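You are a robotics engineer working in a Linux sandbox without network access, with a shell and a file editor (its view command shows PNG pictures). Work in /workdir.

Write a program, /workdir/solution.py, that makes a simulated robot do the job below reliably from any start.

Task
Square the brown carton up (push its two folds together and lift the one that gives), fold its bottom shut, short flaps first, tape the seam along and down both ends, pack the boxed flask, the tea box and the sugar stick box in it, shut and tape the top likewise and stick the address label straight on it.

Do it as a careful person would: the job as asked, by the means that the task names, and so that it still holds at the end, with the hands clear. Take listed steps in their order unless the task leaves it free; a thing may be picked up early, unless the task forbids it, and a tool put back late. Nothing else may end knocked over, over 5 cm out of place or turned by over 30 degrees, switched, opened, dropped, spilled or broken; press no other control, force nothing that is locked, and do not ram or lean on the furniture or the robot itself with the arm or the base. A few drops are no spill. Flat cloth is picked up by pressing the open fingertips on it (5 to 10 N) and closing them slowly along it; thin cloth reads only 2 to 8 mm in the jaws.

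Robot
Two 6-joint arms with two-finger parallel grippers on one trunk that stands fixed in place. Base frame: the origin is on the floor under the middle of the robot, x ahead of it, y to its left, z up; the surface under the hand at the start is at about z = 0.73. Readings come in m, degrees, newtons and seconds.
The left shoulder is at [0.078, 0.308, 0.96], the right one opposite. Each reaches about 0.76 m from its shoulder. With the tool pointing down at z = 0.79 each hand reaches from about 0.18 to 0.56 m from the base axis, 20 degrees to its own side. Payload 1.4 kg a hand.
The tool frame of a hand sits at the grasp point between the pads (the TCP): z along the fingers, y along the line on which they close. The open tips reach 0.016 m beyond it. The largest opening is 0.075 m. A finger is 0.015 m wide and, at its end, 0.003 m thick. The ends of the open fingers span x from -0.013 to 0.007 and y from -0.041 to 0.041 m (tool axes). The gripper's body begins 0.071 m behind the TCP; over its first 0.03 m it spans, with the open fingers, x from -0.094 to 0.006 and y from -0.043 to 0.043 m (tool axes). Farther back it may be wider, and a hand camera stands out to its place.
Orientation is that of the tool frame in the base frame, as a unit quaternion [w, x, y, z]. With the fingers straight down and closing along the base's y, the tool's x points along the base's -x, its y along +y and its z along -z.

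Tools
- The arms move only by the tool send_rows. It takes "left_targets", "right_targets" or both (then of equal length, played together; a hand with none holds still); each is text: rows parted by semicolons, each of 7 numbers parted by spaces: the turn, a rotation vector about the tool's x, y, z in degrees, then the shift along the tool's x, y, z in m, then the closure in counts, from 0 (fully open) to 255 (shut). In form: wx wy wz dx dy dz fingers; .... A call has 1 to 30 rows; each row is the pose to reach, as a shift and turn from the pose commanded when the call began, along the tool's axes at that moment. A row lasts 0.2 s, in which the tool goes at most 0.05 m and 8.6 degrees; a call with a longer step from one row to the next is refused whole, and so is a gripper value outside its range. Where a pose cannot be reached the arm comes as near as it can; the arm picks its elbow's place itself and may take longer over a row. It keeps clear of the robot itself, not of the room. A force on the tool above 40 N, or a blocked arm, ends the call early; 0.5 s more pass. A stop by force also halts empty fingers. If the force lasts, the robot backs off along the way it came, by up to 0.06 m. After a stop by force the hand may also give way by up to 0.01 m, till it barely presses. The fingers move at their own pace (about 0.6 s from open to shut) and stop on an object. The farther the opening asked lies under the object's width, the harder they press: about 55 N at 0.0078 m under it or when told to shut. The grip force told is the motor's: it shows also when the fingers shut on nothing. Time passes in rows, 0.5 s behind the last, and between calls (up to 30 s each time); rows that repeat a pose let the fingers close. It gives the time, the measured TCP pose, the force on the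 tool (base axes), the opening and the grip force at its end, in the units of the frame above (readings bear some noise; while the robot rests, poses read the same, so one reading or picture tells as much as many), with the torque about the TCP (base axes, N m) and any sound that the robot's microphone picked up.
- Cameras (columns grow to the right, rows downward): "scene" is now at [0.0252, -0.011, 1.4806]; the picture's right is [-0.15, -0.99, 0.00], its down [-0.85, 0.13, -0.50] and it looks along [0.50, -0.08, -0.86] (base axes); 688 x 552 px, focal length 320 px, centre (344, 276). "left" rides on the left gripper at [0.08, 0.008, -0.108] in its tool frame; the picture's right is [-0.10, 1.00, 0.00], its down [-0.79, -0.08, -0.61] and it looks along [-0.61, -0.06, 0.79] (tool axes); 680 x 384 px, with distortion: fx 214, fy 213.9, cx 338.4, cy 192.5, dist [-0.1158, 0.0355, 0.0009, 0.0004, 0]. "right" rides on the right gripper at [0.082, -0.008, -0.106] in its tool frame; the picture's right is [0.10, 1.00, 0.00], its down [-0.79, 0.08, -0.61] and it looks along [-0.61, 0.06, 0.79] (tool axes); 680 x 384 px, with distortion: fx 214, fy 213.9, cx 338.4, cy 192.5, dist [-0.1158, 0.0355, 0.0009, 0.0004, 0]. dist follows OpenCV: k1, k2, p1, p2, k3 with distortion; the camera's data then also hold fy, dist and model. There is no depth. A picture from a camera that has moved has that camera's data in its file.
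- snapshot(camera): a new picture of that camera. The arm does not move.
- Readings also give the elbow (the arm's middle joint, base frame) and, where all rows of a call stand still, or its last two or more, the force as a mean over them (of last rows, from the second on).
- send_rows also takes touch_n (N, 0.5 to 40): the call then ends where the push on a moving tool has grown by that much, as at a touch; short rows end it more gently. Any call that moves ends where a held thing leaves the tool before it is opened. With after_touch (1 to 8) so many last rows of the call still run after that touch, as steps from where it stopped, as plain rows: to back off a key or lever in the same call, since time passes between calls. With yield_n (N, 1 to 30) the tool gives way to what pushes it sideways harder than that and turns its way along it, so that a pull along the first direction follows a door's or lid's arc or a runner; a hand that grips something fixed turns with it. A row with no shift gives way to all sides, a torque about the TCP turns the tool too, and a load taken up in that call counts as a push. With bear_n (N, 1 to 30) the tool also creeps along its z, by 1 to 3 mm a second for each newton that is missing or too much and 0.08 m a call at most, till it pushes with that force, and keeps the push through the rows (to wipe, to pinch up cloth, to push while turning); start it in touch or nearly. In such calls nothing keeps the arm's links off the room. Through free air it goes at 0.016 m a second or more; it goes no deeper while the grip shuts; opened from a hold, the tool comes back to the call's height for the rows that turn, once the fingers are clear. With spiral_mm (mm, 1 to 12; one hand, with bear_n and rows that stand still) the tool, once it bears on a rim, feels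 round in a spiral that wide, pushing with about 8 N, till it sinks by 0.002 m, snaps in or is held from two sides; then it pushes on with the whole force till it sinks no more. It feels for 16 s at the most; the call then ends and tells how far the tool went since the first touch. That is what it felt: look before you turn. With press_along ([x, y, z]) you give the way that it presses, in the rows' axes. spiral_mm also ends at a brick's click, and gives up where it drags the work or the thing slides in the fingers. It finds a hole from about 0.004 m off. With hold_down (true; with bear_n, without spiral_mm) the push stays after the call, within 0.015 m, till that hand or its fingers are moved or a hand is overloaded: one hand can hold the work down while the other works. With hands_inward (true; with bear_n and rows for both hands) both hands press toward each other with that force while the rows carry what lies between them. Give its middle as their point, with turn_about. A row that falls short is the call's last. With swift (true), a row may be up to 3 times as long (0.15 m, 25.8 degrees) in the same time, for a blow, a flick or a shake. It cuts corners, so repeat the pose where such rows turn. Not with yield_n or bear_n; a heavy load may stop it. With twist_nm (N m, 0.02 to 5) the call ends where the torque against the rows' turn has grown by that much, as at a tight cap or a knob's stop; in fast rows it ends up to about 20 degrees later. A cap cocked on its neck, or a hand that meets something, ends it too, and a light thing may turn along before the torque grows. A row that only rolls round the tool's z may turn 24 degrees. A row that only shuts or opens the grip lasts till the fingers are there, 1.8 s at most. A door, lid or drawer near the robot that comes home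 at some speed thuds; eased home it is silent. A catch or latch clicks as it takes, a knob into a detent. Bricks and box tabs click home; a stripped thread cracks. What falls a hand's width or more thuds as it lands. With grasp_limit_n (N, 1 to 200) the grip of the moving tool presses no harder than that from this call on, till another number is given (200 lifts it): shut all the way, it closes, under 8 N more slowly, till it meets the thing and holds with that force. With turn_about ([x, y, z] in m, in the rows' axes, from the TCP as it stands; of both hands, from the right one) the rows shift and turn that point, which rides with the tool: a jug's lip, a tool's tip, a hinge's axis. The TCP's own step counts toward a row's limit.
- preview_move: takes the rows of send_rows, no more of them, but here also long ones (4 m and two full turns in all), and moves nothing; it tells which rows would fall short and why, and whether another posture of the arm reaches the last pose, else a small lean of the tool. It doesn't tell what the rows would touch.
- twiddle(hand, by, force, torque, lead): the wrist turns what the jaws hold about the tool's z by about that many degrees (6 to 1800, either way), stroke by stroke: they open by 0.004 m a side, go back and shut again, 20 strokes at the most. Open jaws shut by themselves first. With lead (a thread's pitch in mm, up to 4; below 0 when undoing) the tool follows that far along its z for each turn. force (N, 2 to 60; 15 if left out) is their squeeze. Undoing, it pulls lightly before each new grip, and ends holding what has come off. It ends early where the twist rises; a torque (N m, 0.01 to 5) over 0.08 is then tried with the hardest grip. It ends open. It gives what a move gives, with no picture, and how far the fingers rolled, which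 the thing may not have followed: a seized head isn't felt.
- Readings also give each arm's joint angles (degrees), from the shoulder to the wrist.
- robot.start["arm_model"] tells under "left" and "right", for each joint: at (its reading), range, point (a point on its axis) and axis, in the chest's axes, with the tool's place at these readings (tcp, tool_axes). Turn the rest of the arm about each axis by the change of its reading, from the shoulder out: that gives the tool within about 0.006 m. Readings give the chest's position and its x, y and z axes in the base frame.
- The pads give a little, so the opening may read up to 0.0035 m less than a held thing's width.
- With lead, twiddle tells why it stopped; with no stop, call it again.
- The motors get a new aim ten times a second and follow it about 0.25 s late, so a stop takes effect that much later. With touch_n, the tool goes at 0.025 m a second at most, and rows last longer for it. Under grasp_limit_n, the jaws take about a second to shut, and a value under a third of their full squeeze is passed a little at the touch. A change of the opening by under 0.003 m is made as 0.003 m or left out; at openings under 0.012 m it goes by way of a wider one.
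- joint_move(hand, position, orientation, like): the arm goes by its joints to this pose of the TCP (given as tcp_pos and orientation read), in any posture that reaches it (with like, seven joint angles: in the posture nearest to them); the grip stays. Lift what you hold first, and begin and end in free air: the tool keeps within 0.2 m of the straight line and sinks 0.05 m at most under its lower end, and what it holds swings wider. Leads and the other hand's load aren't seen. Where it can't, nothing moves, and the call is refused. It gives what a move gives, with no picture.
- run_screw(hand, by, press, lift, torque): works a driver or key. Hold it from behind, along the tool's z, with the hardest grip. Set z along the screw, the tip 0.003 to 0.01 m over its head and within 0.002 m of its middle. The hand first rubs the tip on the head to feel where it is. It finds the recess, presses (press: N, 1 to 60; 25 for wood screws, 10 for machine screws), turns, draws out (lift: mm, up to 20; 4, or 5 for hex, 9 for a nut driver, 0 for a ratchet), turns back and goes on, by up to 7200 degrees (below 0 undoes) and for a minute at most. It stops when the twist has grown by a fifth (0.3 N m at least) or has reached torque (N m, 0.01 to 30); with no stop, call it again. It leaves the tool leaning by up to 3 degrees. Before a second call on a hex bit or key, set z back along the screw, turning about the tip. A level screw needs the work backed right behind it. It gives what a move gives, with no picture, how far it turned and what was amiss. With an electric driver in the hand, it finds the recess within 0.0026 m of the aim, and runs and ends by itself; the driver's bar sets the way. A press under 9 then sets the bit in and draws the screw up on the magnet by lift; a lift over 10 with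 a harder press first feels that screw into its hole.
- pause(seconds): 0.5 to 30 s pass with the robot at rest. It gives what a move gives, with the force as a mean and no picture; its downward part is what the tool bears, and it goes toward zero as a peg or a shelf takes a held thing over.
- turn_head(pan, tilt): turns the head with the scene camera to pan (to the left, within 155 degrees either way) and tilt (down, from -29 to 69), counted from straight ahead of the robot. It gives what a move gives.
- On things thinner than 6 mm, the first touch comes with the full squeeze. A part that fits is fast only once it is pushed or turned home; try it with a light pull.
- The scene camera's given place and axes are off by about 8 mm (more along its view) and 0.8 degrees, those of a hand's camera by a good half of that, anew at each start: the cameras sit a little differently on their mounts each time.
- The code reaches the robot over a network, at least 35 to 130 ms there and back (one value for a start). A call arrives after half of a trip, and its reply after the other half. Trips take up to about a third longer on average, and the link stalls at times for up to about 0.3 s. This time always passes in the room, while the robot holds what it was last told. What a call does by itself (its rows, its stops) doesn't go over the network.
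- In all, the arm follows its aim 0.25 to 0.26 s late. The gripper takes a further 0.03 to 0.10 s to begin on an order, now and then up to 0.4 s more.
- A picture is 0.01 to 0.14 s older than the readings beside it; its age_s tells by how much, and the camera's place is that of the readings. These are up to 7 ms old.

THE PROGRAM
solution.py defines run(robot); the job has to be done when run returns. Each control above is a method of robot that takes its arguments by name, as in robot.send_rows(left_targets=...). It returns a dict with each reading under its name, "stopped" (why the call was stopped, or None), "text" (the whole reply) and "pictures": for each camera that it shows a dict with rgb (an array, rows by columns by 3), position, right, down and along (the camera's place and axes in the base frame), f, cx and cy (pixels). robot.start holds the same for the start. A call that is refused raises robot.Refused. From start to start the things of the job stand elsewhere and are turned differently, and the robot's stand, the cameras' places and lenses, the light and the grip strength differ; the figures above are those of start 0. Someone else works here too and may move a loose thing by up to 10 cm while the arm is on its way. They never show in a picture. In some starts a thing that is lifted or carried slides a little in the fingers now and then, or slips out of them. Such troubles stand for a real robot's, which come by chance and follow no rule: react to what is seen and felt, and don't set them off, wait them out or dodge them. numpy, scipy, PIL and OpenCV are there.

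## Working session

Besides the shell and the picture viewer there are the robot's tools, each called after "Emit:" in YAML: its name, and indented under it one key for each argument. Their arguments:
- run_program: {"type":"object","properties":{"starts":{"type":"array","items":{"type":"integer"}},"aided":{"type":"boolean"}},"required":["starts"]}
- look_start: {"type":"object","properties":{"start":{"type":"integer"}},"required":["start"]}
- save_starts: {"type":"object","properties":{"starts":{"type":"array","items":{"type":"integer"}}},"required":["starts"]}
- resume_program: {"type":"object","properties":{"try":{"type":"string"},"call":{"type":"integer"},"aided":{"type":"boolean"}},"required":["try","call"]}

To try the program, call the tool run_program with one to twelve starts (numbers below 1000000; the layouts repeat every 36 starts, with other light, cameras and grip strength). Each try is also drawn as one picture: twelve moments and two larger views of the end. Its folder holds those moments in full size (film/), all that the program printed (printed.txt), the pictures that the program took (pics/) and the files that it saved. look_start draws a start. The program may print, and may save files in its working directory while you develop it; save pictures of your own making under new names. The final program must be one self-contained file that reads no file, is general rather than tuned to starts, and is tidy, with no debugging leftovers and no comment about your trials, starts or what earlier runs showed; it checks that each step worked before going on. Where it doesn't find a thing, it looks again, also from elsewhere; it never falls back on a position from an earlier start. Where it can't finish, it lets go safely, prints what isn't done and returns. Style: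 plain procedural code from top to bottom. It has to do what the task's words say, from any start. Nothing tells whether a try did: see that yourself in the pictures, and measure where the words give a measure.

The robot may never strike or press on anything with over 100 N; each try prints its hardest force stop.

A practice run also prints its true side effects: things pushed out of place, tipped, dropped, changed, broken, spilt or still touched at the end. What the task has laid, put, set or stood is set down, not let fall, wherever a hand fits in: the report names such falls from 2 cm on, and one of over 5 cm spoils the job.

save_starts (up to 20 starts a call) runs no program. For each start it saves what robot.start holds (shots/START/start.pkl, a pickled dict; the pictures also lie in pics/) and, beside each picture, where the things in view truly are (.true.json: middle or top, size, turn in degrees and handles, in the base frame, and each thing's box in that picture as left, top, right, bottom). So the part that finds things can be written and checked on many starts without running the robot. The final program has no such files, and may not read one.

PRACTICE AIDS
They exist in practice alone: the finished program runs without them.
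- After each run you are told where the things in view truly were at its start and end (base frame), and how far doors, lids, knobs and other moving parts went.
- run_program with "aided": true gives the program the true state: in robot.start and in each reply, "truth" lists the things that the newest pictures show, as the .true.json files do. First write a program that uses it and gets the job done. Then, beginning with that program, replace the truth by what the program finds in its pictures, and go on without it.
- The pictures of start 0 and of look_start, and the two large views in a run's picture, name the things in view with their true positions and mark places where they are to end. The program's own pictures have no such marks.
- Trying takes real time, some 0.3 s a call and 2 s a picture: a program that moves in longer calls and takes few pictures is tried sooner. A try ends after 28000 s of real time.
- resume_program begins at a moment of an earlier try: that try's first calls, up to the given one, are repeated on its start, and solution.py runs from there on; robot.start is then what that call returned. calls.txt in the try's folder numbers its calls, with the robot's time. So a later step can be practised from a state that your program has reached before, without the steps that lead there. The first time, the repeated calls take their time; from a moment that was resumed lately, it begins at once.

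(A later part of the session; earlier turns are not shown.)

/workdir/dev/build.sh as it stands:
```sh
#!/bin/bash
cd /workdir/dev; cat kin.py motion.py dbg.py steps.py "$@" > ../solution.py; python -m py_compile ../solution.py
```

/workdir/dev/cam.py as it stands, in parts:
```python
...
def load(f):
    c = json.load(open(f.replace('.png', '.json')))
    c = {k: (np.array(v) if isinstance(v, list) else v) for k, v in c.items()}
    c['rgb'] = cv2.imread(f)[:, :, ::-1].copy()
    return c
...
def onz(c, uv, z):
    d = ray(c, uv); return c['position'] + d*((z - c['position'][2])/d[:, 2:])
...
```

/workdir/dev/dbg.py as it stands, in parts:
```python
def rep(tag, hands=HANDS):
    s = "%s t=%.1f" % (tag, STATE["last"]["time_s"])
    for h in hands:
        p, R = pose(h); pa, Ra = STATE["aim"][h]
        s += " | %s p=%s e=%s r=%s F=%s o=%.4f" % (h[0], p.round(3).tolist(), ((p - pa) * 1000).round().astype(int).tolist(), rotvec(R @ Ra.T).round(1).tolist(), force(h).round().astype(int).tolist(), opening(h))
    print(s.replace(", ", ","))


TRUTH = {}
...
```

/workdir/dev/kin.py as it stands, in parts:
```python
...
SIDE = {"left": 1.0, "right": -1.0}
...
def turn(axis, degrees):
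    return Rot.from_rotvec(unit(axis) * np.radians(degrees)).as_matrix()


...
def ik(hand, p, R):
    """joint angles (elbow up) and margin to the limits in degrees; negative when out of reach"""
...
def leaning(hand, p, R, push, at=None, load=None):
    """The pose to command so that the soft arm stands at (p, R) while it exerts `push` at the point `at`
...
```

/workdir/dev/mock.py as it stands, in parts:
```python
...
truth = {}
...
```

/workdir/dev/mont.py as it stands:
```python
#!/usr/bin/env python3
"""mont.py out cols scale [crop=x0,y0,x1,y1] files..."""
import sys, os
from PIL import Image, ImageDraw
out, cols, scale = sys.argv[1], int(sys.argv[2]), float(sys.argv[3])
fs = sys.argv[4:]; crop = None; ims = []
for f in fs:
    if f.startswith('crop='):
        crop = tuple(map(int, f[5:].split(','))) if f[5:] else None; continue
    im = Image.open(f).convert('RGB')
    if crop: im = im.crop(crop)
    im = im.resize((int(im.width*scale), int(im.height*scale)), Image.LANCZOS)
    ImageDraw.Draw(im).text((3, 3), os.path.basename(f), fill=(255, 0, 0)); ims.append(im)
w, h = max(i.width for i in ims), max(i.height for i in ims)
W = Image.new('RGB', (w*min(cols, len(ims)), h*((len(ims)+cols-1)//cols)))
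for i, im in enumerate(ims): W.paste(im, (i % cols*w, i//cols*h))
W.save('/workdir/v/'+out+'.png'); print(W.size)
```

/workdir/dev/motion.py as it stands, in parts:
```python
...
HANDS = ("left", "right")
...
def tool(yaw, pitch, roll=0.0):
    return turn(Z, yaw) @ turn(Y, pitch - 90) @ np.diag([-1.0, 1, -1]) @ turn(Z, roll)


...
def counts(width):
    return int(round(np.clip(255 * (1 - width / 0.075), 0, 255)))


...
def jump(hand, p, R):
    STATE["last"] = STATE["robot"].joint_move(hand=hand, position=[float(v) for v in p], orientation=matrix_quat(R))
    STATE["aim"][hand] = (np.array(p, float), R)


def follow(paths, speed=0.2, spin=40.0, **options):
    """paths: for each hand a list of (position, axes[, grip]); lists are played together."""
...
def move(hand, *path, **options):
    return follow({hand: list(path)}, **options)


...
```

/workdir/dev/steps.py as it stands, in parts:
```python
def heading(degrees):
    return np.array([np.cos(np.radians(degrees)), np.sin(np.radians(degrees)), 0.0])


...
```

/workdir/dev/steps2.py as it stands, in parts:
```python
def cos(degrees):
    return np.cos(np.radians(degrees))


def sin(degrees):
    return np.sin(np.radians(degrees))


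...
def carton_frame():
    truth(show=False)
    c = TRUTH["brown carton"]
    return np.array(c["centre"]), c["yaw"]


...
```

View /workdir/v/out.png

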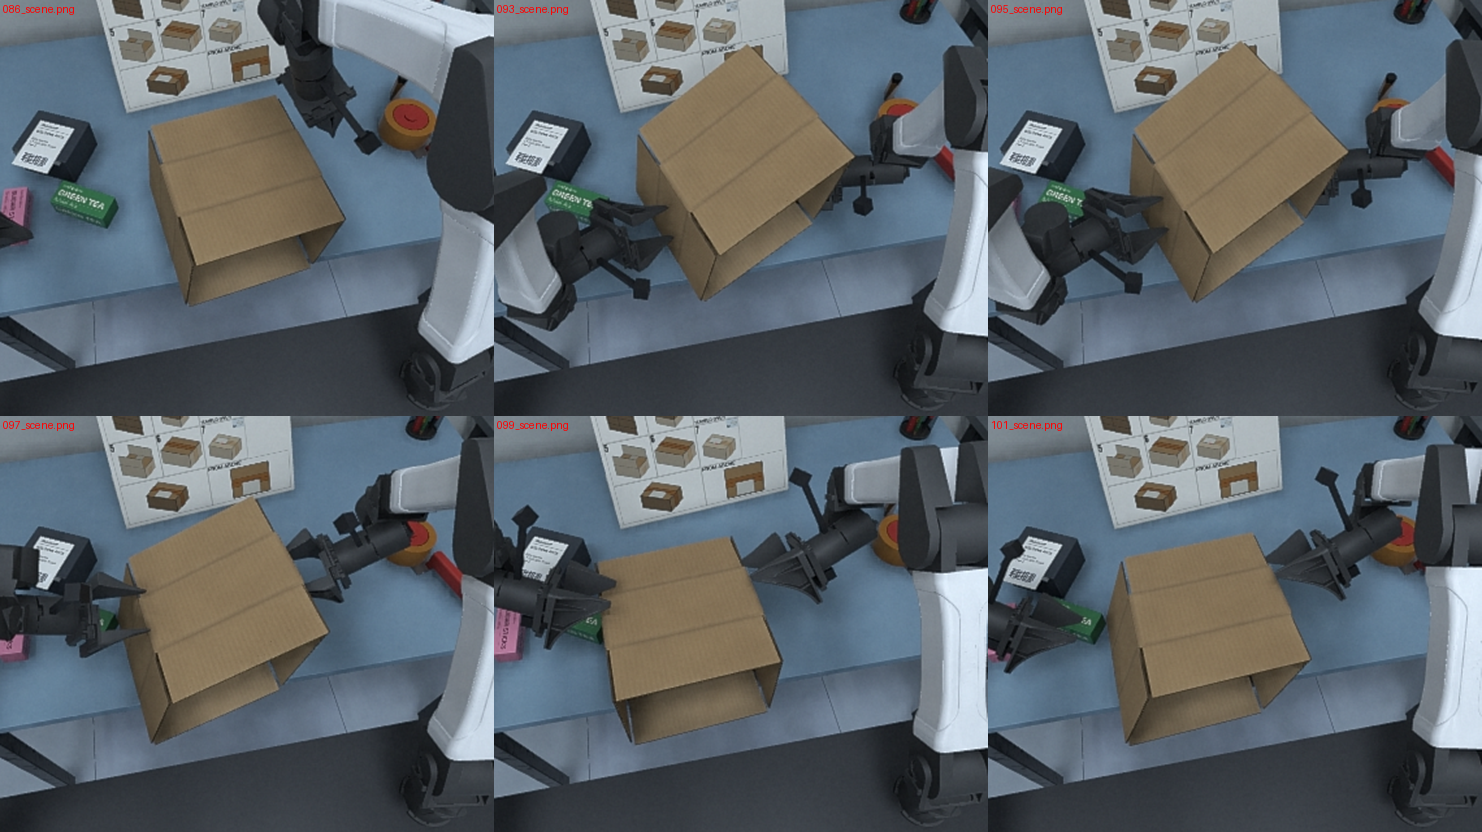

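```bash
cd /workdir/dev
cat > /tmp/t2.py <<'E'
exec(open('/workdir/dev/kin.py').read()); exec(open('/workdir/dev/motion.py').read())
def rng(hand,p,roll=0,yaw=0):
    ok=[a for a in range(-30,150,2) if ik(hand,np.array(p),tool(yaw,a,roll))[1]>2]
    return (ok[0],ok[-1]) if ok else None
print('short flaps, y=0.12')
for z in (0.817,0.86,0.9,0.95,0.98,1.0):
    print(z,[(x,rng('left',[x,0.12,z])) for x in (0.22,0.26,0.3,0.34,0.38,0.42,0.46)])
for y in (0.0,-0.1,-0.2):
  for roll in (90,-90):
    print('long flap right hand y',y,roll)
    for z in (0.9,0.98):
        print(z,[(x,rng('right',[x,y,z],roll)) for x in (0.22,0.26,0.3,0.34,0.38,0.42,0.46)])
E
python /tmp/t2.py
```

```text
short flaps, y=0.12
0.817 [(0.22, (4, 146)), (0.26, (8, 138)), (0.3, (14, 130)), (0.34, (14, 122)), (0.38, (14, 116)), (0.42, (12, 108)), (0.46, (10, 100))]
0.86 [(0.22, (4, 140)), (0.26, (6, 132)), (0.3, (8, 124)), (0.34, (10, 118)), (0.38, (10, 110)), (0.42, (8, 104)), (0.46, (6, 96))]
0.9 [(0.22, (4, 132)), (0.26, (4, 124)), (0.3, (4, 118)), (0.34, (4, 112)), (0.38, (4, 104)), (0.42, (4, 98)), (0.46, (2, 92))]
0.95 [(0.22, (4, 118)), (0.26, (0, 112)), (0.3, (0, 106)), (0.34, (0, 102)), (0.38, (-2, 96)), (0.42, (-2, 90)), (0.46, (-4, 86))]
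0.98 [(0.22, (4, 106)), (0.26, (-2, 102)), (0.3, (-2, 100)), (0.34, (-4, 94)), (0.38, (-4, 90)), (0.42, (-6, 86)), (0.46, (-6, 80))]
1.0 [(0.22, (4, 100)), (0.26, (-2, 96)), (0.3, (-4, 94)), (0.34, (-6, 90)), (0.38, (-6, 86)), (0.42, (-8, 82)), (0.46, (-10, 78))]
long flap right hand y 0.0 90
0.9 [(0.22, None), (0.26, (2, 2)), (0.3, (4, 8)), (0.34, (6, 12)), (0.38, (4, 16)), (0.42, (4, 22)), (0.46, (2, 28))]
0.98 [(0.22, None), (0.26, (0, 2)), (0.3, (0, 8)), (0.34, (0, 12)), (0.38, (-2, 16)), (0.42, (-2, 22)), (0.46, (-4, 28))]
long flap right hand y 0.0 -90
0.9 [(0.22, (4, 120)), (0.26, (2, 114)), (0.3, (2, 106)), (0.34, (2, 100)), (0.38, (0, 94)), (0.42, (0, 88)), (0.46, (-2, 80))]
0.98 [(0.22, (4, 98)), (0.26, (0, 92)), (0.3, (-2, 88)), (0.34, (-2, 84)), (0.38, (-4, 80)), (0.42, (-6, 76)), (0.46, (-8, 70))]
long flap right hand y -0.1 90
0.9 [(0.22, (128, 130)), (0.26, (120, 124)), (0.3, (112, 120)), (0.34, (12, 114)), (0.38, (12, 110)), (0.42, (10, 104)), (0.46, (8, 100))]
0.98 [(0.22, None), (0.26, (6, 6)), (0.3, (6, 14)), (0.34, (2, 22)), (0.38, (0, 96)), (0.42, (0, 92)), (0.46, (-2, 88))]
long flap right hand y -0.1 -90
0.9 [(0.22, (4, 128)), (0.26, (4, 122)), (0.3, (6, 116)), (0.34, (6, 110)), (0.38, (6, 106)), (0.42, (4, 100)), (0.46, (4, 94))]
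0.98 [(0.22, (4, 106)), (0.26, (0, 102)), (0.3, (0, 98)), (0.34, (0, 94)), (0.38, (-2, 90)), (0.42, (-2, 86)), (0.46, (-4, 82))]
long flap right hand y -0.2 90
0.9 [(0.22, (-6, 130)), (0.26, (44, 126)), (0.3, (36, 120)), (0.34, (32, 116)), (0.38, (24, 112)), (0.42, (14, 106)), (0.46, (12, 102))]
0.98 [(0.22, (74, 100)), (0.26, (16, 100)), (0.3, (18, 100)), (0.34, (16, 100)), (0.38, (10, 96)), (0.42, (2, 94)), (0.46, (0, 90))]
long flap right hand y -0.2 -90
0.9 [(0.22, (4, 130)), (0.26, (18, 124)), (0.3, (20, 120)), (0.34, (12, 114)), (0.38, (12, 110)), (0.42, (10, 104)), (0.46, (8, 100))]
0.98 [(0.22, (4, 104)), (0.26, (8, 102)), (0.3, (8, 100)), (0.34, (2, 98)), (0.38, (2, 96)), (0.42, (0, 92)), (0.46, (-2, 88))]
```

```bash
cd /workdir/dev; cat > steps3.py <<'E'


def stand(start, yaw, goal, goal_yaw, far_half=0.137, p0=16, p1=90, theta=90, grip=10):
    """pinch the two near short flaps of the lying carton and stand it up; start, goal: wall centre"""
    def at(hand, k, back=0.0, rise=0.0, gap=0.0, width=0.0):
        s = SIDE[hand]
        a = yaw + (goal_yaw - yaw) * k / 90
        c = np.array([*(np.array(start[:2]) + (np.array(goal[:2]) - start[:2]) * k / 90), 0.73 + far_half * sin(k) + 0.087 * cos(k) + rise])
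        p = c + turn(Z, a) @ (s * (0.1185 + gap) * Y + (0.12 + back) * (sin(k) * Z - cos(k) * X))
        R = tool(a, p0 + (p1 - p0) * k / 90)
        return leaning(hand, p, R, (0.6 * Z if rise > 0 else 0 * Z)) + (counts(width),)
    for hand in HANDS:
        p, R, _ = at(hand, 0, 0.08, 0.02)
        jump(hand, p, R)
    follow({h: [at(h, 0, 0.08, width=0.05), at(h, 0, 0, width=0.05)] for h in HANDS}, speed=0.1); truth()
    follow({h: [at(h, 0)] for h in HANDS}, grasp_limit_n=grip); rep("pinch"); truth()
    follow({h: [at(h, k, 0, 0.004) for k in (5, 15, 30, 45)] for h in HANDS}, speed=0.1, spin=25); rep("45"); truth()
    follow({h: [at(h, k, 0, 0.01) for k in (60, 75, 90)] for h in HANDS}, speed=0.1, spin=25); rep("90"); truth()
    follow({h: [at(h, 90, 0, -0.004)] for h in HANDS}, speed=0.05); rep("down"); truth()
    follow({h: [at(h, 90, 0, -0.004, width=0.04)] * 3 + [at(h, 90, 0.06, width=0.04)] for h in HANDS}, speed=0.08); truth()
E
cat > ex11.py <<'E'


def main(robot):
    c, yaw = carton_frame(); c, yaw = carton_frame()
    c = c - 0.01 * heading(yaw + 180)
    jump("right", [0.4, -0.35, 1.0], tool(0, 70))
    stand(c, yaw + 90, np.array([0.41, -0.03]), 0, p0=18, p1=86)
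E
./build.sh gun.py steps2.py steps3.py ex11.py; python mock.py ../runs/027_start22
```

```text
JUMP UNREACHABLE left [ 0.197 -0.022  0.839] [ 91.  39. 106.  61. 160. 118.] 0.3 line 451
JUMP UNREACHABLE right [ 0.23  -0.256  0.84 ] [  43.  196.  182. -267.  123.   12.] -178.8 line 451
REACH right (np.float64(-167.64080798687218), 0) 6 [ 0.2293 -0.2558  0.8283] [  42.8275  185.13    181.7106 -255.6408  122.9509   12.1337]
REACH right (np.float64(-67.17828829763599), 0) 1 [ 0.3081 -0.245   0.817 ] [  18.418    76.6487  186.8114 -155.1783   99.9028    3.2518]
REACH right (np.float64(-34.321785330215505), 0) 11 [ 0.3089 -0.2419  0.8317] [  19.722    43.5512  188.6166 -122.3218  101.2368    4.1285]
REACH left (np.float64(-3.4965885163823742), 8) 9 [0.4098 0.0885 0.9985] [28.9532 40.897  43.9272 91.4966 91.8815 28.894 ]
REACH left (np.float64(-1.1622048577366968), 0) 2 [0.4099 0.0885 0.9908] [28.9532 40.1054 47.142  89.1622 91.9084 28.894 ]
REACH left (np.float64(-23.391134127901225), 6) 7 [0.4019 0.093  1.0396] [ 28.9532  51.3467  13.7608 111.3911  91.9352  28.894 ]
REACH right (np.float64(-14.528437782534638), 6) 7 [ 0.41   -0.1485  1.047 ] [ 21.6181  39.5183  34.2338 102.5284  91.4726  21.5703]
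```

```bash
cd /workdir/dev; cat > steps3.py <<'E'


def stand(start, yaw, x0, x1, far_half=0.137, p0=16, p1=86, grip=10):
    """pinch the two near short flaps of the lying carton and stand it up; start: wall centre"""
    def at(hand, k, back=0.0, rise=0.0, width=0.0, spot=None, a=0.0, lean=0.0):
        s = SIDE[hand]
        c = np.array([*(spot[:2] if spot is not None else (x0 + (x1 - x0) * k / 90, 0)), 0.73 + far_half * sin(k) + 0.087 * cos(k) + rise])
        p = c + turn(Z, a) @ (s * 0.1185 * Y + (0.12 + back) * (sin(k) * Z - cos(k) * X))
        R = tool(a, p0 + (p1 - p0) * k / 90 - lean)
        return leaning(hand, p, R, (0.6 * Z if rise > 0 else 0 * Z)) + (counts(width),)
    jump("left", *at("left", 0, 0.05, 0.01, spot=start, a=yaw)[:2])
    move("left", at("left", 0, 0.05, 0, 0.05, start, yaw), at("left", 0, 0, 0, 0.05, start, yaw), speed=0.1); truth()
    move("left", at("left", 0, 0, 0, 0, start, yaw), grasp_limit_n=grip); rep("pinch", ["left"]); truth()
    move("left", at("left", 0), speed=0.08); truth()
    jump("right", *at("right", 0, 0.05, 0.01)[:2])
    move("right", at("right", 0, 0.05, width=0.05), at("right", 0, 0, width=0.05), speed=0.1)
    move("right", at("right", 0), grasp_limit_n=grip); rep("pinch"); truth()
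    follow({h: [at(h, k, 0, 0.004) for k in (5, 15, 30, 45)] for h in HANDS}, speed=0.1, spin=25); rep("45"); truth()
    follow({h: [at(h, k, 0, 0.008) for k in (60, 75, 90)] for h in HANDS}, speed=0.1, spin=25); rep("90"); truth()
    follow({h: [at(h, 90, 0, -0.004)] for h in HANDS}, speed=0.05); rep("down"); truth()
    follow({h: [at(h, 90, 0, -0.004, width=0.04)] * 3 + [at(h, 90, 0.045, width=0.04, lean=16)] for h in HANDS}, speed=0.08); truth()
E
cat > ex11.py <<'E'


def main(robot):
    c, yaw = carton_frame(); c, yaw = carton_frame()
    c = c - 0.01 * heading(yaw + 180)
    jump("right", [0.4, -0.35, 1.0], tool(0, 70))
    stand(c, yaw + 90, 0.43, 0.41, p0=18, p1=84)
E
./build.sh gun.py steps2.py steps3.py ex11.py; python mock.py ../runs/027_start22
```

```text
dry run ok
```

Emit:
resume_program:
  try: "027_start22"
  call: 66
  aided: true

```text
start 22: the program crashed; ended at 88 s after 4 calls; force stops 0; side effects: none; picture: runs/030_start22/film.png
truly, at the start (base frame, m): brown carton middle [0.445, -0.163, 0.732], turned -85.0 degrees; boxed flask middle [0.38, 0.192, 0.757], turned -95.0 degrees; brown carton inside top [0.401, -0.167, 0.818], turned -85.0 degrees; tea box middle [0.498, 0.166, 0.751], turned -114.0 degrees; sugar stick box middle [0.627, 0.003, 0.747], turned 144.0 degrees; address label middle [0.614, 0.207, 0.805], turned -104.0 degrees; brown carton left bottom flap middle [0.353, -0.136, 0.739], turned to 0.0 degrees (shut 90.0, open 0.0); brown carton front bottom flap middle [0.352, -0.171, 0.732], turned to 0.0 degrees (shut 90.0, open 0.0); brown carton left wall middle [0.442, -0.128, 0.739], turned to 2.0 degrees (shut 90.0, open 0.0); brown carton back bottom flap middle [0.366, -0.34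, 0.742], turned to 0.0 degrees (shut 90.0, open 0.0); brown carton left top flap middle [0.532, -0.12, 0.739], turned to 0.0 degrees (shut 90.0, open 0.0); brown carton back wall middle [0.459, -0.332, 0.742], turned to 178.0 degrees (shut 90.0, open 0.0); brown carton front top flap middle [0.539, -0.155, 0.732], turned to 0.0 degrees (shut 90.0, open 0.0); brown carton back top flap middle [0.553, -0.324, 0.742], turned to 0.0 degrees (shut 90.0, open 0.0)
truly, at the end (base frame, m): brown carton middle [0.409, -0.101, 0.732], turned -82.0 degrees; boxed flask middle [0.392, 0.387, 0.757], turned 174.0 degrees; tea box middle [0.491, 0.168, 0.751], turned -120.0 degrees; sugar stick box middle [0.491, 0.302, 0.747], turned 177.0 degrees; address label middle [0.608, 0.232, 0.805], turned -118.0 degrees; brown carton right wall middle [0.427, -0.232, 0.818], turned to 83.2 degrees (shut 90.0, open 0.0); brown carton right bottom flap middle [0.338, -0.244, 0.818], turned to -0.0 degrees (shut 90.0, open 0.0); brown carton left wall middle [0.394, 0.009, 0.818], turned to 83.2 degrees (shut 90.0, open 0.0); brown carton left bottom flap middle [0.305, -0.003, 0.818], turned to 0.0 degrees (shut 90.0, open 0.0); brown carton back wall middle [0.412, -0.121, 0.904], turned to 96.8 degrees (shut 90.0, open 0.0); brown carton back bottom flap middle [0.319, -0.134, 0.904], turned to 0.0 degrees (shut 90.0, open 0.0); brown carton left top flap middle [0.483, 0.022, 0.818], turned to 0.0 degrees (shut 90.0, open 0.0); brown carton right top flap middle [0.516, -0.22, 0.818], turned to -0.0 degrees (shut 90.0, open 0.0); brown carton back top flap middle [0.505, -0.108, 0.904], turned to 0.0 degrees (shut 90.0, open 0.0); label feeder middle [0.631, 0.22, 0.767], turned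 -118.0 degrees; red tape gun middle [0.531, -0.549, 0.759], turned 14.0 degrees
truly, parts that move: brown carton left bottom flap turns from 90 (shut) to 0 (open) degrees: 0 at the start, 0 to 0 on the way, 0 at the end; brown carton front bottom flap turns from 90 (shut) to 0 (open) degrees: 0 at the start, 0 to 0.2 on the way, 0.2 at the end; brown carton left wall turns from 90 (shut) to 0 (open) degrees: 2 at the start, 2 to 83.2 on the way, 83.2 at the end; brown carton back bottom flap turns from 90 (shut) to 0 (open) degrees: 0 at the start, 0 to 0 on the way, 0 at the end; brown carton left top flap turns from 90 (shut) to 0 (open) degrees: 0 at the start, 0 to 0 on the way, 0 at the end; brown carton back wall turns from 90 (shut) to 0 (open) degrees: 178 at the start, 96.8 to 178 on the way, 96.8 at the end; brown carton front top flap turns from 90 (shut) to 0 (open) degrees: 0 at the start, 0 to 0 on the way, 0 at the end; brown carton back top flap turns from 90 (shut) to 0 (open) degrees: 0 at the start, 0 to 0 on the way, 0 at the end
Traceback (most recent call last):
  File "solution.py", line 227, in run
    main(robot)
    ~~~~^^^^^^^
  File "solution.py", line 465, in main
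    stand(c, yaw + 90, 0.43, 0.41, p0=18, p1=84)
    ~~~~~^^^^^^^^^^^^^^^^^^^^^^^^^^^^^^^^^^^^^^^
  File "solution.py", line 448, in stand
    jump("left", *at("left", 0, 0.05, 0.01, spot=start, a=yaw)[:2])
    ~~~~^^^^^^^^^^^^^^^^^^^^^^^^^^^^^^^^^^^^^^^^^^^^^^^^^^^^^^^^^^^
  File "solution.py", line 142, in jump
    STATE["last"] = STATE["robot"].joint_move(hand=hand, position=[float(v) for v in p], orientation=matrix_quat(R))
                    ~~~~~~~~~~~~~~~~~~~~~~~~~^^^^^^^^^^^^^^^^^^^^^^^^^^^^^^^^^^^^^^^^^^^^^^^^^^^^^^^^^^^^^^^^^^^^^^^
Refused: it found no way there; nothing moved
```

View /workdir/runs/029_start22/film.png

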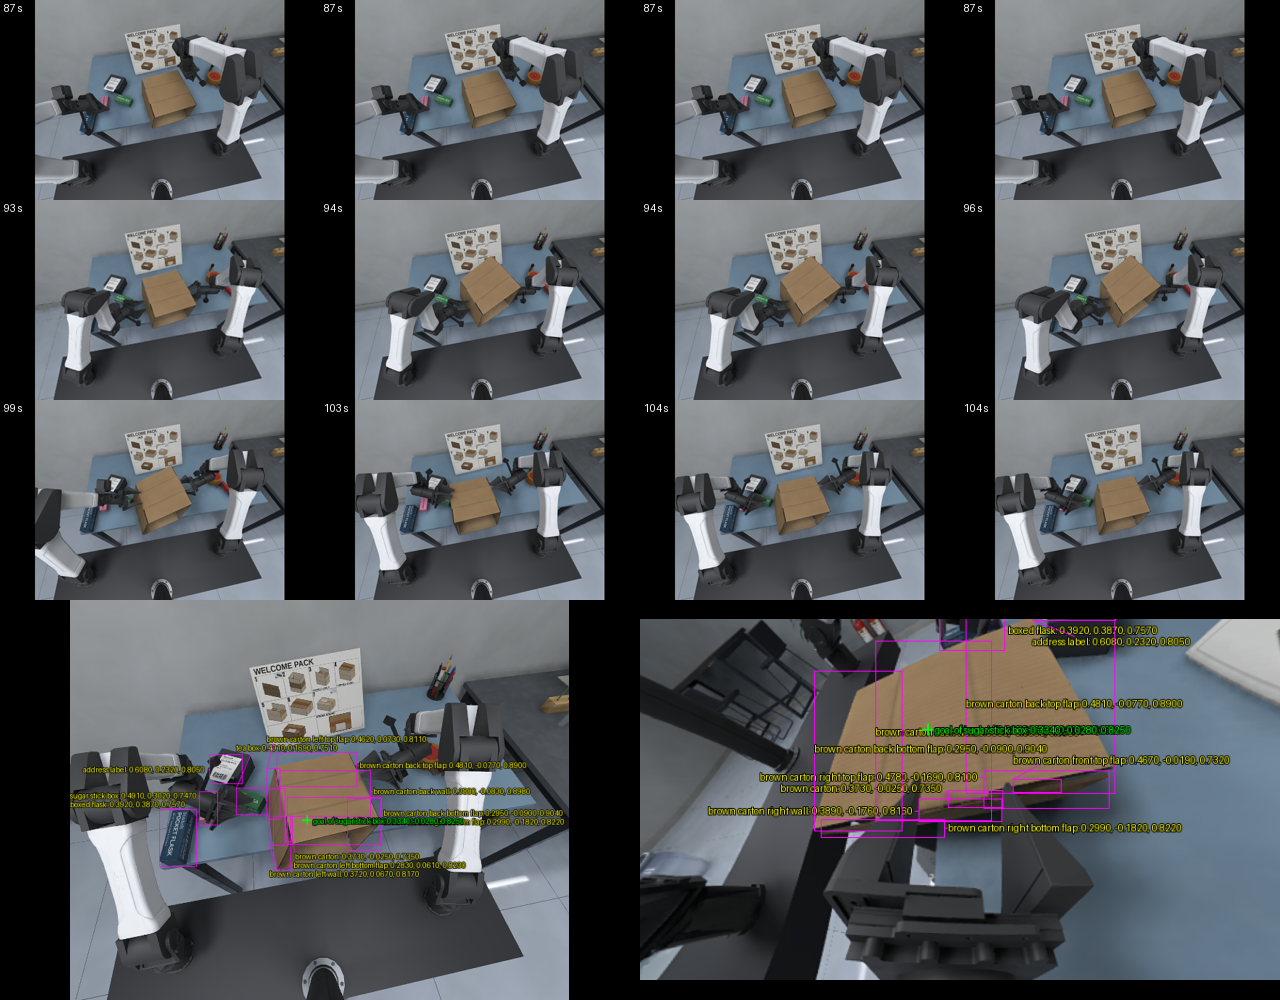

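```bash
cd /workdir/dev; python -c "
from cam import *
c=load('/workdir/start0/pics/000_scene.png')
for z in (0.893,0.88):
  print(onz(c,[(97,422),(555,352),(613,492),(68,552),(350,512)],z).round(3))
"; python - <<'E'
import pickle
s=pickle.load(open('/workdir/shots/0/start.pkl','rb'))
print(s['arm_model']['left'])
E
```

```text
[[ 0.145  0.39   0.893]
 [ 0.14  -0.427  0.893]
 [-0.077 -0.411  0.893]
 [-0.025  0.392  0.893]
 [-0.041 -0.01   0.893]]
[[ 0.148  0.399  0.88 ]
 [ 0.142 -0.437  0.88 ]
 [-0.08  -0.42   0.88 ]
 [-0.026  0.401  0.88 ]
 [-0.042 -0.01   0.88 ]]
{'at': [-22.81, 6.61, 0.0, 102.99, 70.24, 90.75, -22.54], 'range': [[-148.0, 173.0], [-88.0, 118.0], [0.0, 0.0], [2.0, 175.0], [-88.0, 88.0], [2.0, 178.0], [-118.0, 118.0]], 'point': [[0.06, 0.3, -0.0409], [0.0784, 0.3077, 0.0], [0.0784, 0.3077, 0.0], [0.1065, 0.3195, 0.2622], [0.3378, 0.4168, 0.2366], [0.3744, 0.4322, 0.1627], [0.3379, 0.4173, 0.1273]], 'axis': [[0.0, 0.0, -1.0], [-0.3877, 0.9218, 0.0], [0.0, 0.0, 0.0], [-0.3877, 0.9218, 0.0], [-0.3877, 0.9218, 0.0], [0.9218, 0.3877, 0.0026], [0.0026, -0.013, 0.9999]], 'slides': [False, False, False, False, False, False, False], 'tcp': [0.2935, 0.4188, -0.0036], 'tool_axes': [[-1.0, -0.0048, 0.0026], [-0.0047, 0.9999, 0.013], [-0.0026, 0.013, -0.9999]]}
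```

```bash
cd /workdir/dev
cat > steps3.py <<'E'


def stand(start, yaw, goal, goal_yaw, far_half=0.137, p0=22, p1=85, grip=15):
    """pinch the upper near flap of the lying carton and stand it up; start, goal: middle of the walls"""
    def at(k, back=0.0, rise=0.0, width=0.0, lean=0.0):
        a = yaw + (goal_yaw - yaw) * k / 90
        c = np.array([*(start[:2] + (goal[:2] - start[:2]) * k / 90), 0.73 + far_half * sin(k) + 0.087 * cos(k) + rise])
        pitch = np.interp(k, [0, 60], [p0, p1]); flap = pitch if k > 0 else 0
        hinge = 0.052 * (sin(k) * Z - cos(k) * X) + 0.086 * (cos(k) * Z + sin(k) * X)
        p = c + turn(Z, a) @ (hinge + (0.07 + back) * (sin(flap) * Z - cos(flap) * X))
        R = tool(a, pitch - lean, -90)
        return leaning("right", p, R, (0.8 * Z if k > 0 else 0 * Z)) + (counts(width),)
    jump("right", *at(0, 0.05, 0.01)[:2])
    move("right", at(0, 0.05, 0, 0.06), at(0, 0, 0, 0.06), speed=0.1); truth()
    move("right", at(0), grasp_limit_n=grip); rep("pinch", ["right"]); truth()
    move("right", *[at(k) for k in (5, 15, 30)], speed=0.1, spin=25); rep("30", ["right"]); truth()
    move("right", *[at(k) for k in (45, 60)], speed=0.1, spin=25); rep("60", ["right"]); truth()
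    move("right", *[at(k) for k in (75, 90)], speed=0.06, spin=25); rep("90", ["right"]); truth()
    move("right", *[at(90, width=0.04)] * 3, at(90, 0.045, width=0.04, lean=16), speed=0.08); truth()
E
cat > ex11.py <<'E'


def main(robot):
    c, yaw = carton_frame(); c, yaw = carton_frame()
    c = c - 0.02 * heading(yaw + 180)
    jump("right", [0.35, -0.35, 1.0], tool(0, 50, -45))
    stand(c, yaw + 90, np.array([0.41, -0.08]), 0, p1=78)
E
./build.sh gun.py steps2.py steps3.py ex11.py; python mock.py ../runs/027_start22
```

```text
REACH right (np.float64(-9.409464107450162), 5) 6 [ 0.4451 -0.0925  1.0512] [ 35.7359  42.8106  29.2272  97.4095  96.7656 -57.5489]
REACH right (np.float64(-10.022129864276323), 2) 7 [ 0.466  -0.086   1.0285] [ 34.8711  50.2272  21.2419  98.0221  96.8478 -57.0846]
```

```bash
cd /workdir/dev; cat > steps3.py <<'E'


def stand(start, yaw, goal, goal_yaw, far=0.189, grip=15):
    """pinch the upper near flap of the lying carton and stand it up; start, goal: middle of the walls"""
    foot0 = np.array([*start[:2], 0.73]) + (far - 0.052) * heading(yaw)
    foot1 = np.array([*goal[:2], 0.73]) - 0.087 * heading(goal_yaw)
    def at(k, back=0.0, rise=0.0, width=0.0, lean=0.0):
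        part = np.interp(k, [8, 36], [0, 1])
        a = yaw + (goal_yaw - yaw) * part
        pitch = np.interp(k, [0, 36, 55], [22, 55, 70]); flap = pitch if k > 0 else 0
        hinge = far * (sin(k) * Z - cos(k) * X) + 0.173 * (cos(k) * Z + sin(k) * X)
        p = foot0 + (foot1 - foot0) * part + rise * Z + turn(Z, a) @ (hinge + (0.07 + back) * (sin(flap) * Z - cos(flap) * X))
        R = tool(a, pitch - lean, -90)
        return leaning("right", p, R, (0.5 * Z if k > 0 else 0 * Z)) + (counts(width),)
    jump("right", *at(0, 0.05, 0.01)[:2])
    move("right", at(0, 0.05, 0, 0.06), at(0, 0, 0, 0.06), speed=0.1); truth()
    move("right", at(0), grasp_limit_n=grip); rep("pinch", ["right"]); truth()
    move("right", *[at(k) for k in (3, 8, 22, 36)], speed=0.1, spin=25); rep("36", ["right"]); truth()
    move("right", *[at(k, rise=-0.003) for k in (45, 55, 65)], speed=0.1, spin=25); rep("65", ["right"]); truth()
    move("right", *[at(k, rise=-0.003) for k in (78, 90)], speed=0.06, spin=25); rep("90", ["right"]); truth()
    move("right", *[at(90, width=0.04)] * 3, at(90, 0.045, width=0.04, lean=12), speed=0.08); truth()
E
cat > ex11.py <<'E'


def main(robot):
    c, yaw = carton_frame(); c, yaw = carton_frame()
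    c = c - 0.02 * heading(yaw + 180)
    jump("right", [0.35, -0.35, 1.0], tool(0, 50, -45))
    stand(c, yaw + 90, np.array([0.42, -0.10]), 0)
E
./build.sh gun.py steps2.py steps3.py ex11.py; python mock.py ../runs/027_start22
```

```text
dry run ok
```

Emit:
resume_program:
  try: "027_start22"
  call: 66
  aided: true

```text
start 22: the program ran to its end; ended at 107 s after 16 calls; force stops 0; side effects: none; picture: runs/031_start22/film.png
truly, at the start (base frame, m): brown carton middle [0.445, -0.163, 0.732], turned -85.0 degrees; boxed flask middle [0.38, 0.192, 0.757], turned -95.0 degrees; brown carton inside top [0.401, -0.167, 0.818], turned -85.0 degrees; tea box middle [0.498, 0.166, 0.751], turned -114.0 degrees; sugar stick box middle [0.627, 0.003, 0.747], turned 144.0 degrees; address label middle [0.614, 0.207, 0.805], turned -104.0 degrees; brown carton left bottom flap middle [0.353, -0.136, 0.739], turned to 0.0 degrees (shut 90.0, open 0.0); brown carton front bottom flap middle [0.352, -0.171, 0.732], turned to 0.0 degrees (shut 90.0, open 0.0); brown carton left wall middle [0.442, -0.128, 0.739], turned to 2.0 degrees (shut 90.0, open 0.0); brown carton back bottom flap middle [0.366, -0.34, 0.742], turned to 0.0 degrees (shut 90.0, open 0.0); brown carton left top flap middle [0.532, -0.12, 0.739], turned to 0.0 degrees (shut 90.0, open 0.0); brown carton back wall middle [0.459, -0.332, 0.742], turned to 178.0 degrees (shut 90.0, open 0.0); brown carton front top flap middle [0.539, -0.155, 0.732], turned to 0.0 degrees (shut 90.0, open 0.0); brown carton back top flap middle [0.553, -0.324, 0.742], turned to 0.0 degrees (shut 90.0, open 0.0)
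truly, at the end (base frame, m): brown carton middle [0.408, -0.105, 0.732], turned -91.0 degrees; boxed flask middle [0.392, 0.387, 0.757], turned 174.0 degrees; brown carton inside top [0.364, -0.104, 0.818], turned -91.0 degrees; tea box middle [0.491, 0.168, 0.751], turned -120.0 degrees; sugar stick box middle [0.491, 0.302, 0.747], turned 177.0 degrees; address label middle [0.608, 0.232, 0.805], turned -118.0 degrees; brown carton back top flap middle [0.5, -0.216, 0.866], turned to 0.0 degrees (shut 90.0, open 0.0); brown carton back wall middle [0.406, -0.214, 0.866], turned to 129.9 degrees (shut 90.0, open 0.0); brown carton left top flap middle [0.5, -0.04, 0.8], turned to 0.0 degrees (shut 90.0, open 0.0); brown carton left wall middle [0.41, -0.038, 0.8], turned to 50.1 degrees (shut 90.0, open 0.0); brown carton back bottom flap middle [0.312, -0.212, 0.865], turned to 1.6 degrees (shut 90.0, open 0.0); brown carton left bottom flap middle [0.32, -0.036, 0.8], turned to 0.0 degrees (shut 90.0, open 0.0); brown carton front top flap middle [0.502, -0.107, 0.732], turned to 0.1 degrees (shut 90.0, open 0.0); brown carton right wall middle [0.404, -0.281, 0.798], turned to 50.1 degrees (shut 90.0, open 0.0); label feeder middle [0.631, 0.22, 0.767], turned -118.0 degrees; brown carton right bottom flap middle [0.314, -0.279, 0.798], turned to -0.1 degrees (shut 90.0, open 0.0)
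truly, parts that move: brown carton left bottom flap turns from 90 (shut) to 0 (open) degrees: 0 at the start, 0 to 0 on the way, 0 at the end; brown carton front bottom flap turns from 90 (shut) to 0 (open) degrees: 0 at the start, 0 to 1.2 on the way, 1.2 at the end; brown carton left wall turns from 90 (shut) to 0 (open) degrees: 2 at the start, 2 to 83.2 on the way, 50.1 at the end; brown carton back bottom flap turns from 90 (shut) to 0 (open) degrees: 0 at the start, 0 to 2 on the way, 1.6 at the end; brown carton left top flap turns from 90 (shut) to 0 (open) degrees: 0 at the start, 0 to 0 on the way, 0 at the end; brown carton back wall turns from 90 (shut) to 0 (open) degrees: 178 at the start, 96.8 to 178 on the way, 129.9 at the end; brown carton front top flap turns from 90 (shut) to 0 (open) degrees: 0 at the start, 0 to 0.1 on the way, 0.1 at the end; brown carton back top flap turns from 90 (shut) to 0 (open) degrees: 0 at the start, 0 to 0 on the way, 0 at the end
   T: kb=2 fb=1 lw=50 ([0.408, -0.105, 0.732], -91.0, 0)
pinch t=96.0 | r p=[0.292,-0.139,0.902] e=[1,-2,-1] r=[-0.2,0.2,0.2] F=[-1,0,0] o=0.0000
   T: kb=1 fb=1 lw=50 ([0.408, -0.105, 0.732], -91.0, 0)
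36 t=99.1 | r p=[0.244,-0.101,1.041] e=[1,-1,2] r=[-0.1,-0.3,-0.0] F=[0,-2,-2] o=0.0000
   T: kb=1 fb=1 lw=50 ([0.408, -0.105, 0.732], -91.0, 0)
65 t=101.7 | r p=[0.385,-0.102,1.037] e=[-1,-2,-1] r=[-0.3,0.1,-0.2] F=[-2,-2,-2] o=0.0000
   T: kb=1 fb=1 lw=50 ([0.408, -0.105, 0.732], -91.0, 0)
90 t=104.5 | r p=[0.482,-0.101,0.983] e=[-1,-1,-1] r=[-0.3,0.3,-0.2] F=[-3,-2,-1] o=0.0000
   T: kb=1 fb=1 lw=50 ([0.408, -0.105, 0.732], -91.0, 0)
   T: kb=1 fb=1 lw=50 ([0.408, -0.105, 0.732], -91.0, 0)
```

```bash
cd /workdir; cat runs/031_start22/calls.txt | tail -18 | cut -c1-150; python dev/mont.py out 4 0.9 crop=180,100,620,480 runs/031_start22/film/0[3-6]*.png
```

```text
65 86.8 s send_rows
66 86.9 s snapshot
67 87.0 s snapshot
68 87.1 s snapshot
69 88.5 s joint_move
70 90.3 s joint_move
71 91.7 s send_rows
72 91.8 s snapshot
73 96.0 s send_rows
74 96.1 s snapshot
75 99.1 s send_rows
76 99.2 s snapshot
77 101.7 s send_rows
78 101.9 s snapshot
79 104.5 s send_rows
80 104.6 s snapshot
81 106.4 s send_rows
82 106.5 s snapshot
(1584, 342)
```

View /workdir/v/out.png

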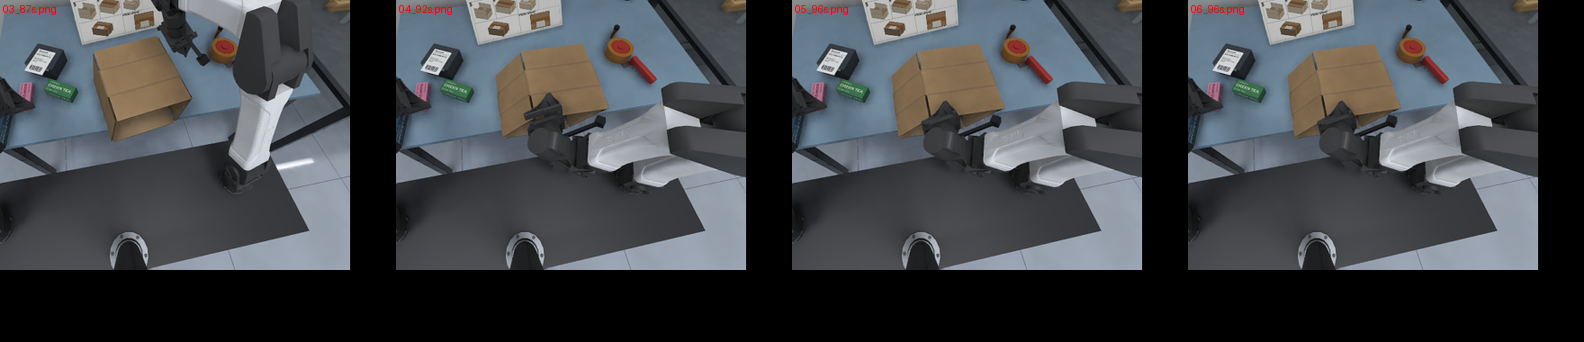

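```bash
cd /workdir/dev; python - <<'E'
s=open('steps3.py').read()
s=s.replace('''    jump("right", *at(0, 0.05, 0.01)[:2])
''','''    jump("right", *at(0, 0.05, 0.13)[:2])
''')
open('steps3.py','w').write(s)
s=open('ex11.py').read()
s=s.replace('[0.35, -0.35, 1.0], tool(0, 50, -45)','[0.38, -0.37, 1.08], tool(0, 50, -45)')
open('ex11.py','w').write(s)
E
./build.sh gun.py steps2.py steps3.py ex11.py; python mock.py ../runs/027_start22
```

```text
dry run ok
```

Emit:
resume_program:
  try: "027_start22"
  call: 66
  aided: true

```text
start 22: the program ran to its end; ended at 107 s after 16 calls; force stops 0; side effects: none; picture: runs/032_start22/film.png
truly, at the start (base frame, m): brown carton middle [0.445, -0.163, 0.732], turned -85.0 degrees; boxed flask middle [0.38, 0.192, 0.757], turned -95.0 degrees; brown carton inside top [0.401, -0.167, 0.818], turned -85.0 degrees; tea box middle [0.498, 0.166, 0.751], turned -114.0 degrees; sugar stick box middle [0.627, 0.003, 0.747], turned 144.0 degrees; address label middle [0.614, 0.207, 0.805], turned -104.0 degrees; brown carton left bottom flap middle [0.353, -0.136, 0.739], turned to 0.0 degrees (shut 90.0, open 0.0); brown carton front bottom flap middle [0.352, -0.171, 0.732], turned to 0.0 degrees (shut 90.0, open 0.0); brown carton left wall middle [0.442, -0.128, 0.739], turned to 2.0 degrees (shut 90.0, open 0.0); brown carton back bottom flap middle [0.366, -0.34, 0.742], turned to 0.0 degrees (shut 90.0, open 0.0); brown carton left top flap middle [0.532, -0.12, 0.739], turned to 0.0 degrees (shut 90.0, open 0.0); brown carton back wall middle [0.459, -0.332, 0.742], turned to 178.0 degrees (shut 90.0, open 0.0); brown carton front top flap middle [0.539, -0.155, 0.732], turned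 to 0.0 degrees (shut 90.0, open 0.0); brown carton back top flap middle [0.553, -0.324, 0.742], turned to 0.0 degrees (shut 90.0, open 0.0)
truly, at the end (base frame, m): brown carton middle [0.303, -0.078, 0.866], turned -88.0 degrees; boxed flask middle [0.392, 0.387, 0.757], turned 174.0 degrees; brown carton inside top [0.39, -0.075, 0.911], turned -88.0 degrees; tea box middle [0.491, 0.168, 0.751], turned -120.0 degrees; sugar stick box middle [0.491, 0.302, 0.747], turned 177.0 degrees; address label middle [0.608, 0.232, 0.805], turned -118.0 degrees; brown carton back bottom flap middle [0.475, -0.097, 0.96], turned to 0.7 degrees (shut 90.0, open 0.0); brown carton right bottom flap middle [0.394, -0.209, 0.956], turned to -0.0 degrees (shut 90.0, open 0.0); brown carton back wall middle [0.476, -0.097, 0.866], turned to 98.8 degrees (shut 90.0, open 0.0); brown carton left bottom flap middle [0.385, 0.034, 0.956], turned to 0.0 degrees (shut 90.0, open 0.0); brown carton front bottom flap middle [0.303, -0.078, 0.96], turned to 0.2 degrees (shut 90.0, open 0.0); brown carton left wall middle [0.385, 0.034, 0.866], turned to 81.2 degrees (shut 90.0, open 0.0); brown carton right wall middle [0.394, -0.209, 0.866], turned to 81.2 degrees (shut 90.0, open 0.0); brown carton left top flap middle [0.385, 0.034, 0.777], turned to 0.0 degrees (shut 90.0, open 0.0); brown carton back top flap middle [0.475, -0.097, 0.773], turned to 0.6 degrees (shut 90.0, open 0.0); brown carton right top flap middle [0.394, -0.209, 0.777], turned to -0.0 degrees (shut 90.0, open 0.0)
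truly, parts that move: brown carton left bottom flap turns from 90 (shut) to 0 (open) degrees: 0 at the start, 0 to 0 on the way, 0 at the end; brown carton front bottom flap turns from 90 (shut) to 0 (open) degrees: 0 at the start, 0 to 0.2 on the way, 0.2 at the end; brown carton left wall turns from 90 (shut) to 0 (open) degrees: 2 at the start, 2 to 83.2 on the way, 81.2 at the end; brown carton back bottom flap turns from 90 (shut) to 0 (open) degrees: 0 at the start, -4.4 to 15 on the way, 0.7 at the end; brown carton left top flap turns from 90 (shut) to 0 (open) degrees: 0 at the start, 0 to 0 on the way, 0 at the end; brown carton back wall turns from 90 (shut) to 0 (open) degrees: 178 at the start, 96.8 to 178 on the way, 98.8 at the end; brown carton front top flap turns from 90 (shut) to 0 (open) degrees: 0 at the start, 0 to 1.2 on the way, 1.2 at the end; brown carton back top flap turns from 90 (shut) to 0 (open) degrees: 0 at the start, 0 to 0.6 on the way, 0.6 at the end
   T: lw=83 ([0.409, -0.101, 0.732], -82.0, 0)
pinch t=96.7 | r p=[0.292,-0.138,0.91] e=[1,0,7] r=[1.4,-1.9,-1.5] F=[-1,-1,4] o=0.0104
   T: kb=-4 lw=82 ([0.411, -0.1, 0.732], -82.0, 0)
36 t=99.8 | r p=[0.243,-0.101,1.039] e=[0,-1,-1] r=[-0.1,0.1,-0.4] F=[0,-4,-4] o=0.0031
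   T: kb=-1 ft=1 lw=81 ([0.182, -0.08, 0.836], -89.0, 52)
65 t=102.3 | r p=[0.384,-0.101,1.035] e=[-2,-1,-4] r=[-0.4,0.7,-0.1] F=[1,1,0] o=0.0031
   T: kb=-1 lw=81 ([0.267, -0.078, 0.859], -88.0, 69)
90 t=105.1 | r p=[0.475,-0.102,0.985] e=[-8,-2,1] r=[-0.2,1.6,0.2] F=[-3,0,1] o=0.0036
   T: kb=15 lw=81 ([0.321, -0.079, 0.866], -88.0, 90)
   T: lw=81 ([0.303, -0.078, 0.866], -88.0, 90)
```

```bash
cd /workdir/dev
cat >> steps3.py <<'E'


def box_frame():
    """standing carton from the truth: middle, yaw of the long walls' normal"""
    truth(show=False); truth(show=False)
    c = TRUTH["brown carton"]
    m = (np.array(TRUTH["left wall"]["centre"]) + TRUTH["right wall"]["centre"]) / 2
    return m, c["yaw"] + 90
E
cat > ex12.py <<'E'


def main(robot):
    c, yaw = box_frame(); print(c, yaw)
    c[2] = 0.917
    u, v = heading(yaw), heading(yaw + 90)
    def at(hand, phi, r, toe, gap=0.004):
        s = SIDE[hand]
        R = turn(v, -12) @ tool(yaw - 90 * s, 90 - toe)
        tip = c + s * 0.12 * v + r * (-s * sin(phi) * v + cos(phi) * Z) + gap * (s * cos(phi) * v + sin(phi) * Z)
        return tip - R @ [-0.005, 0, 0.016], R, 255
    jump("right", [0.4, -0.3, 1.08], tool(0, 60))
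    jump("left", [0.35, 0.25, 1.08], tool(0, 60))
    for h in HANDS:
        jump(h, *at(h, 0, 0.07, 40, 0.06)[:2])
    follow({h: [at(h, a, 0.06, 40, 0.01) for a in (0, 20, 45)] for h in HANDS}, speed=0.05, grasp_limit_n=200); rep("45"); truth()
    follow({h: [at(h, a, 0.055, 40) for a in (60, 75, 90)] for h in HANDS}, speed=0.05); rep("90"); truth()
    move("left", *[at("left", a, 0.06, 40) for a in (70, 45, 20)], at("left", 0, 0.08, 40, 0.05), speed=0.05); truth()
    for m in (110, 130, 150):
        move("right", *[at("right", a, 0.055, np.interp(a, [90, 120], [30, 0])) for a in range(90, m + 1, 10)], speed=0.05); rep("m", ["right"]); truth()
        move("right", *[at("right", a, 0.055, np.interp(a, [90, 120], [30, 0])) for a in range(m, 29, -20)], speed=0.05); truth()
E
./build.sh gun.py steps2.py steps3.py ex12.py; python mock.py ../runs/032_start22; tail -2 ../runs/032_start22/calls.txt
```

```text
dry run ok
81 107.0 s send_rows
82 107.2 s snapshot
```

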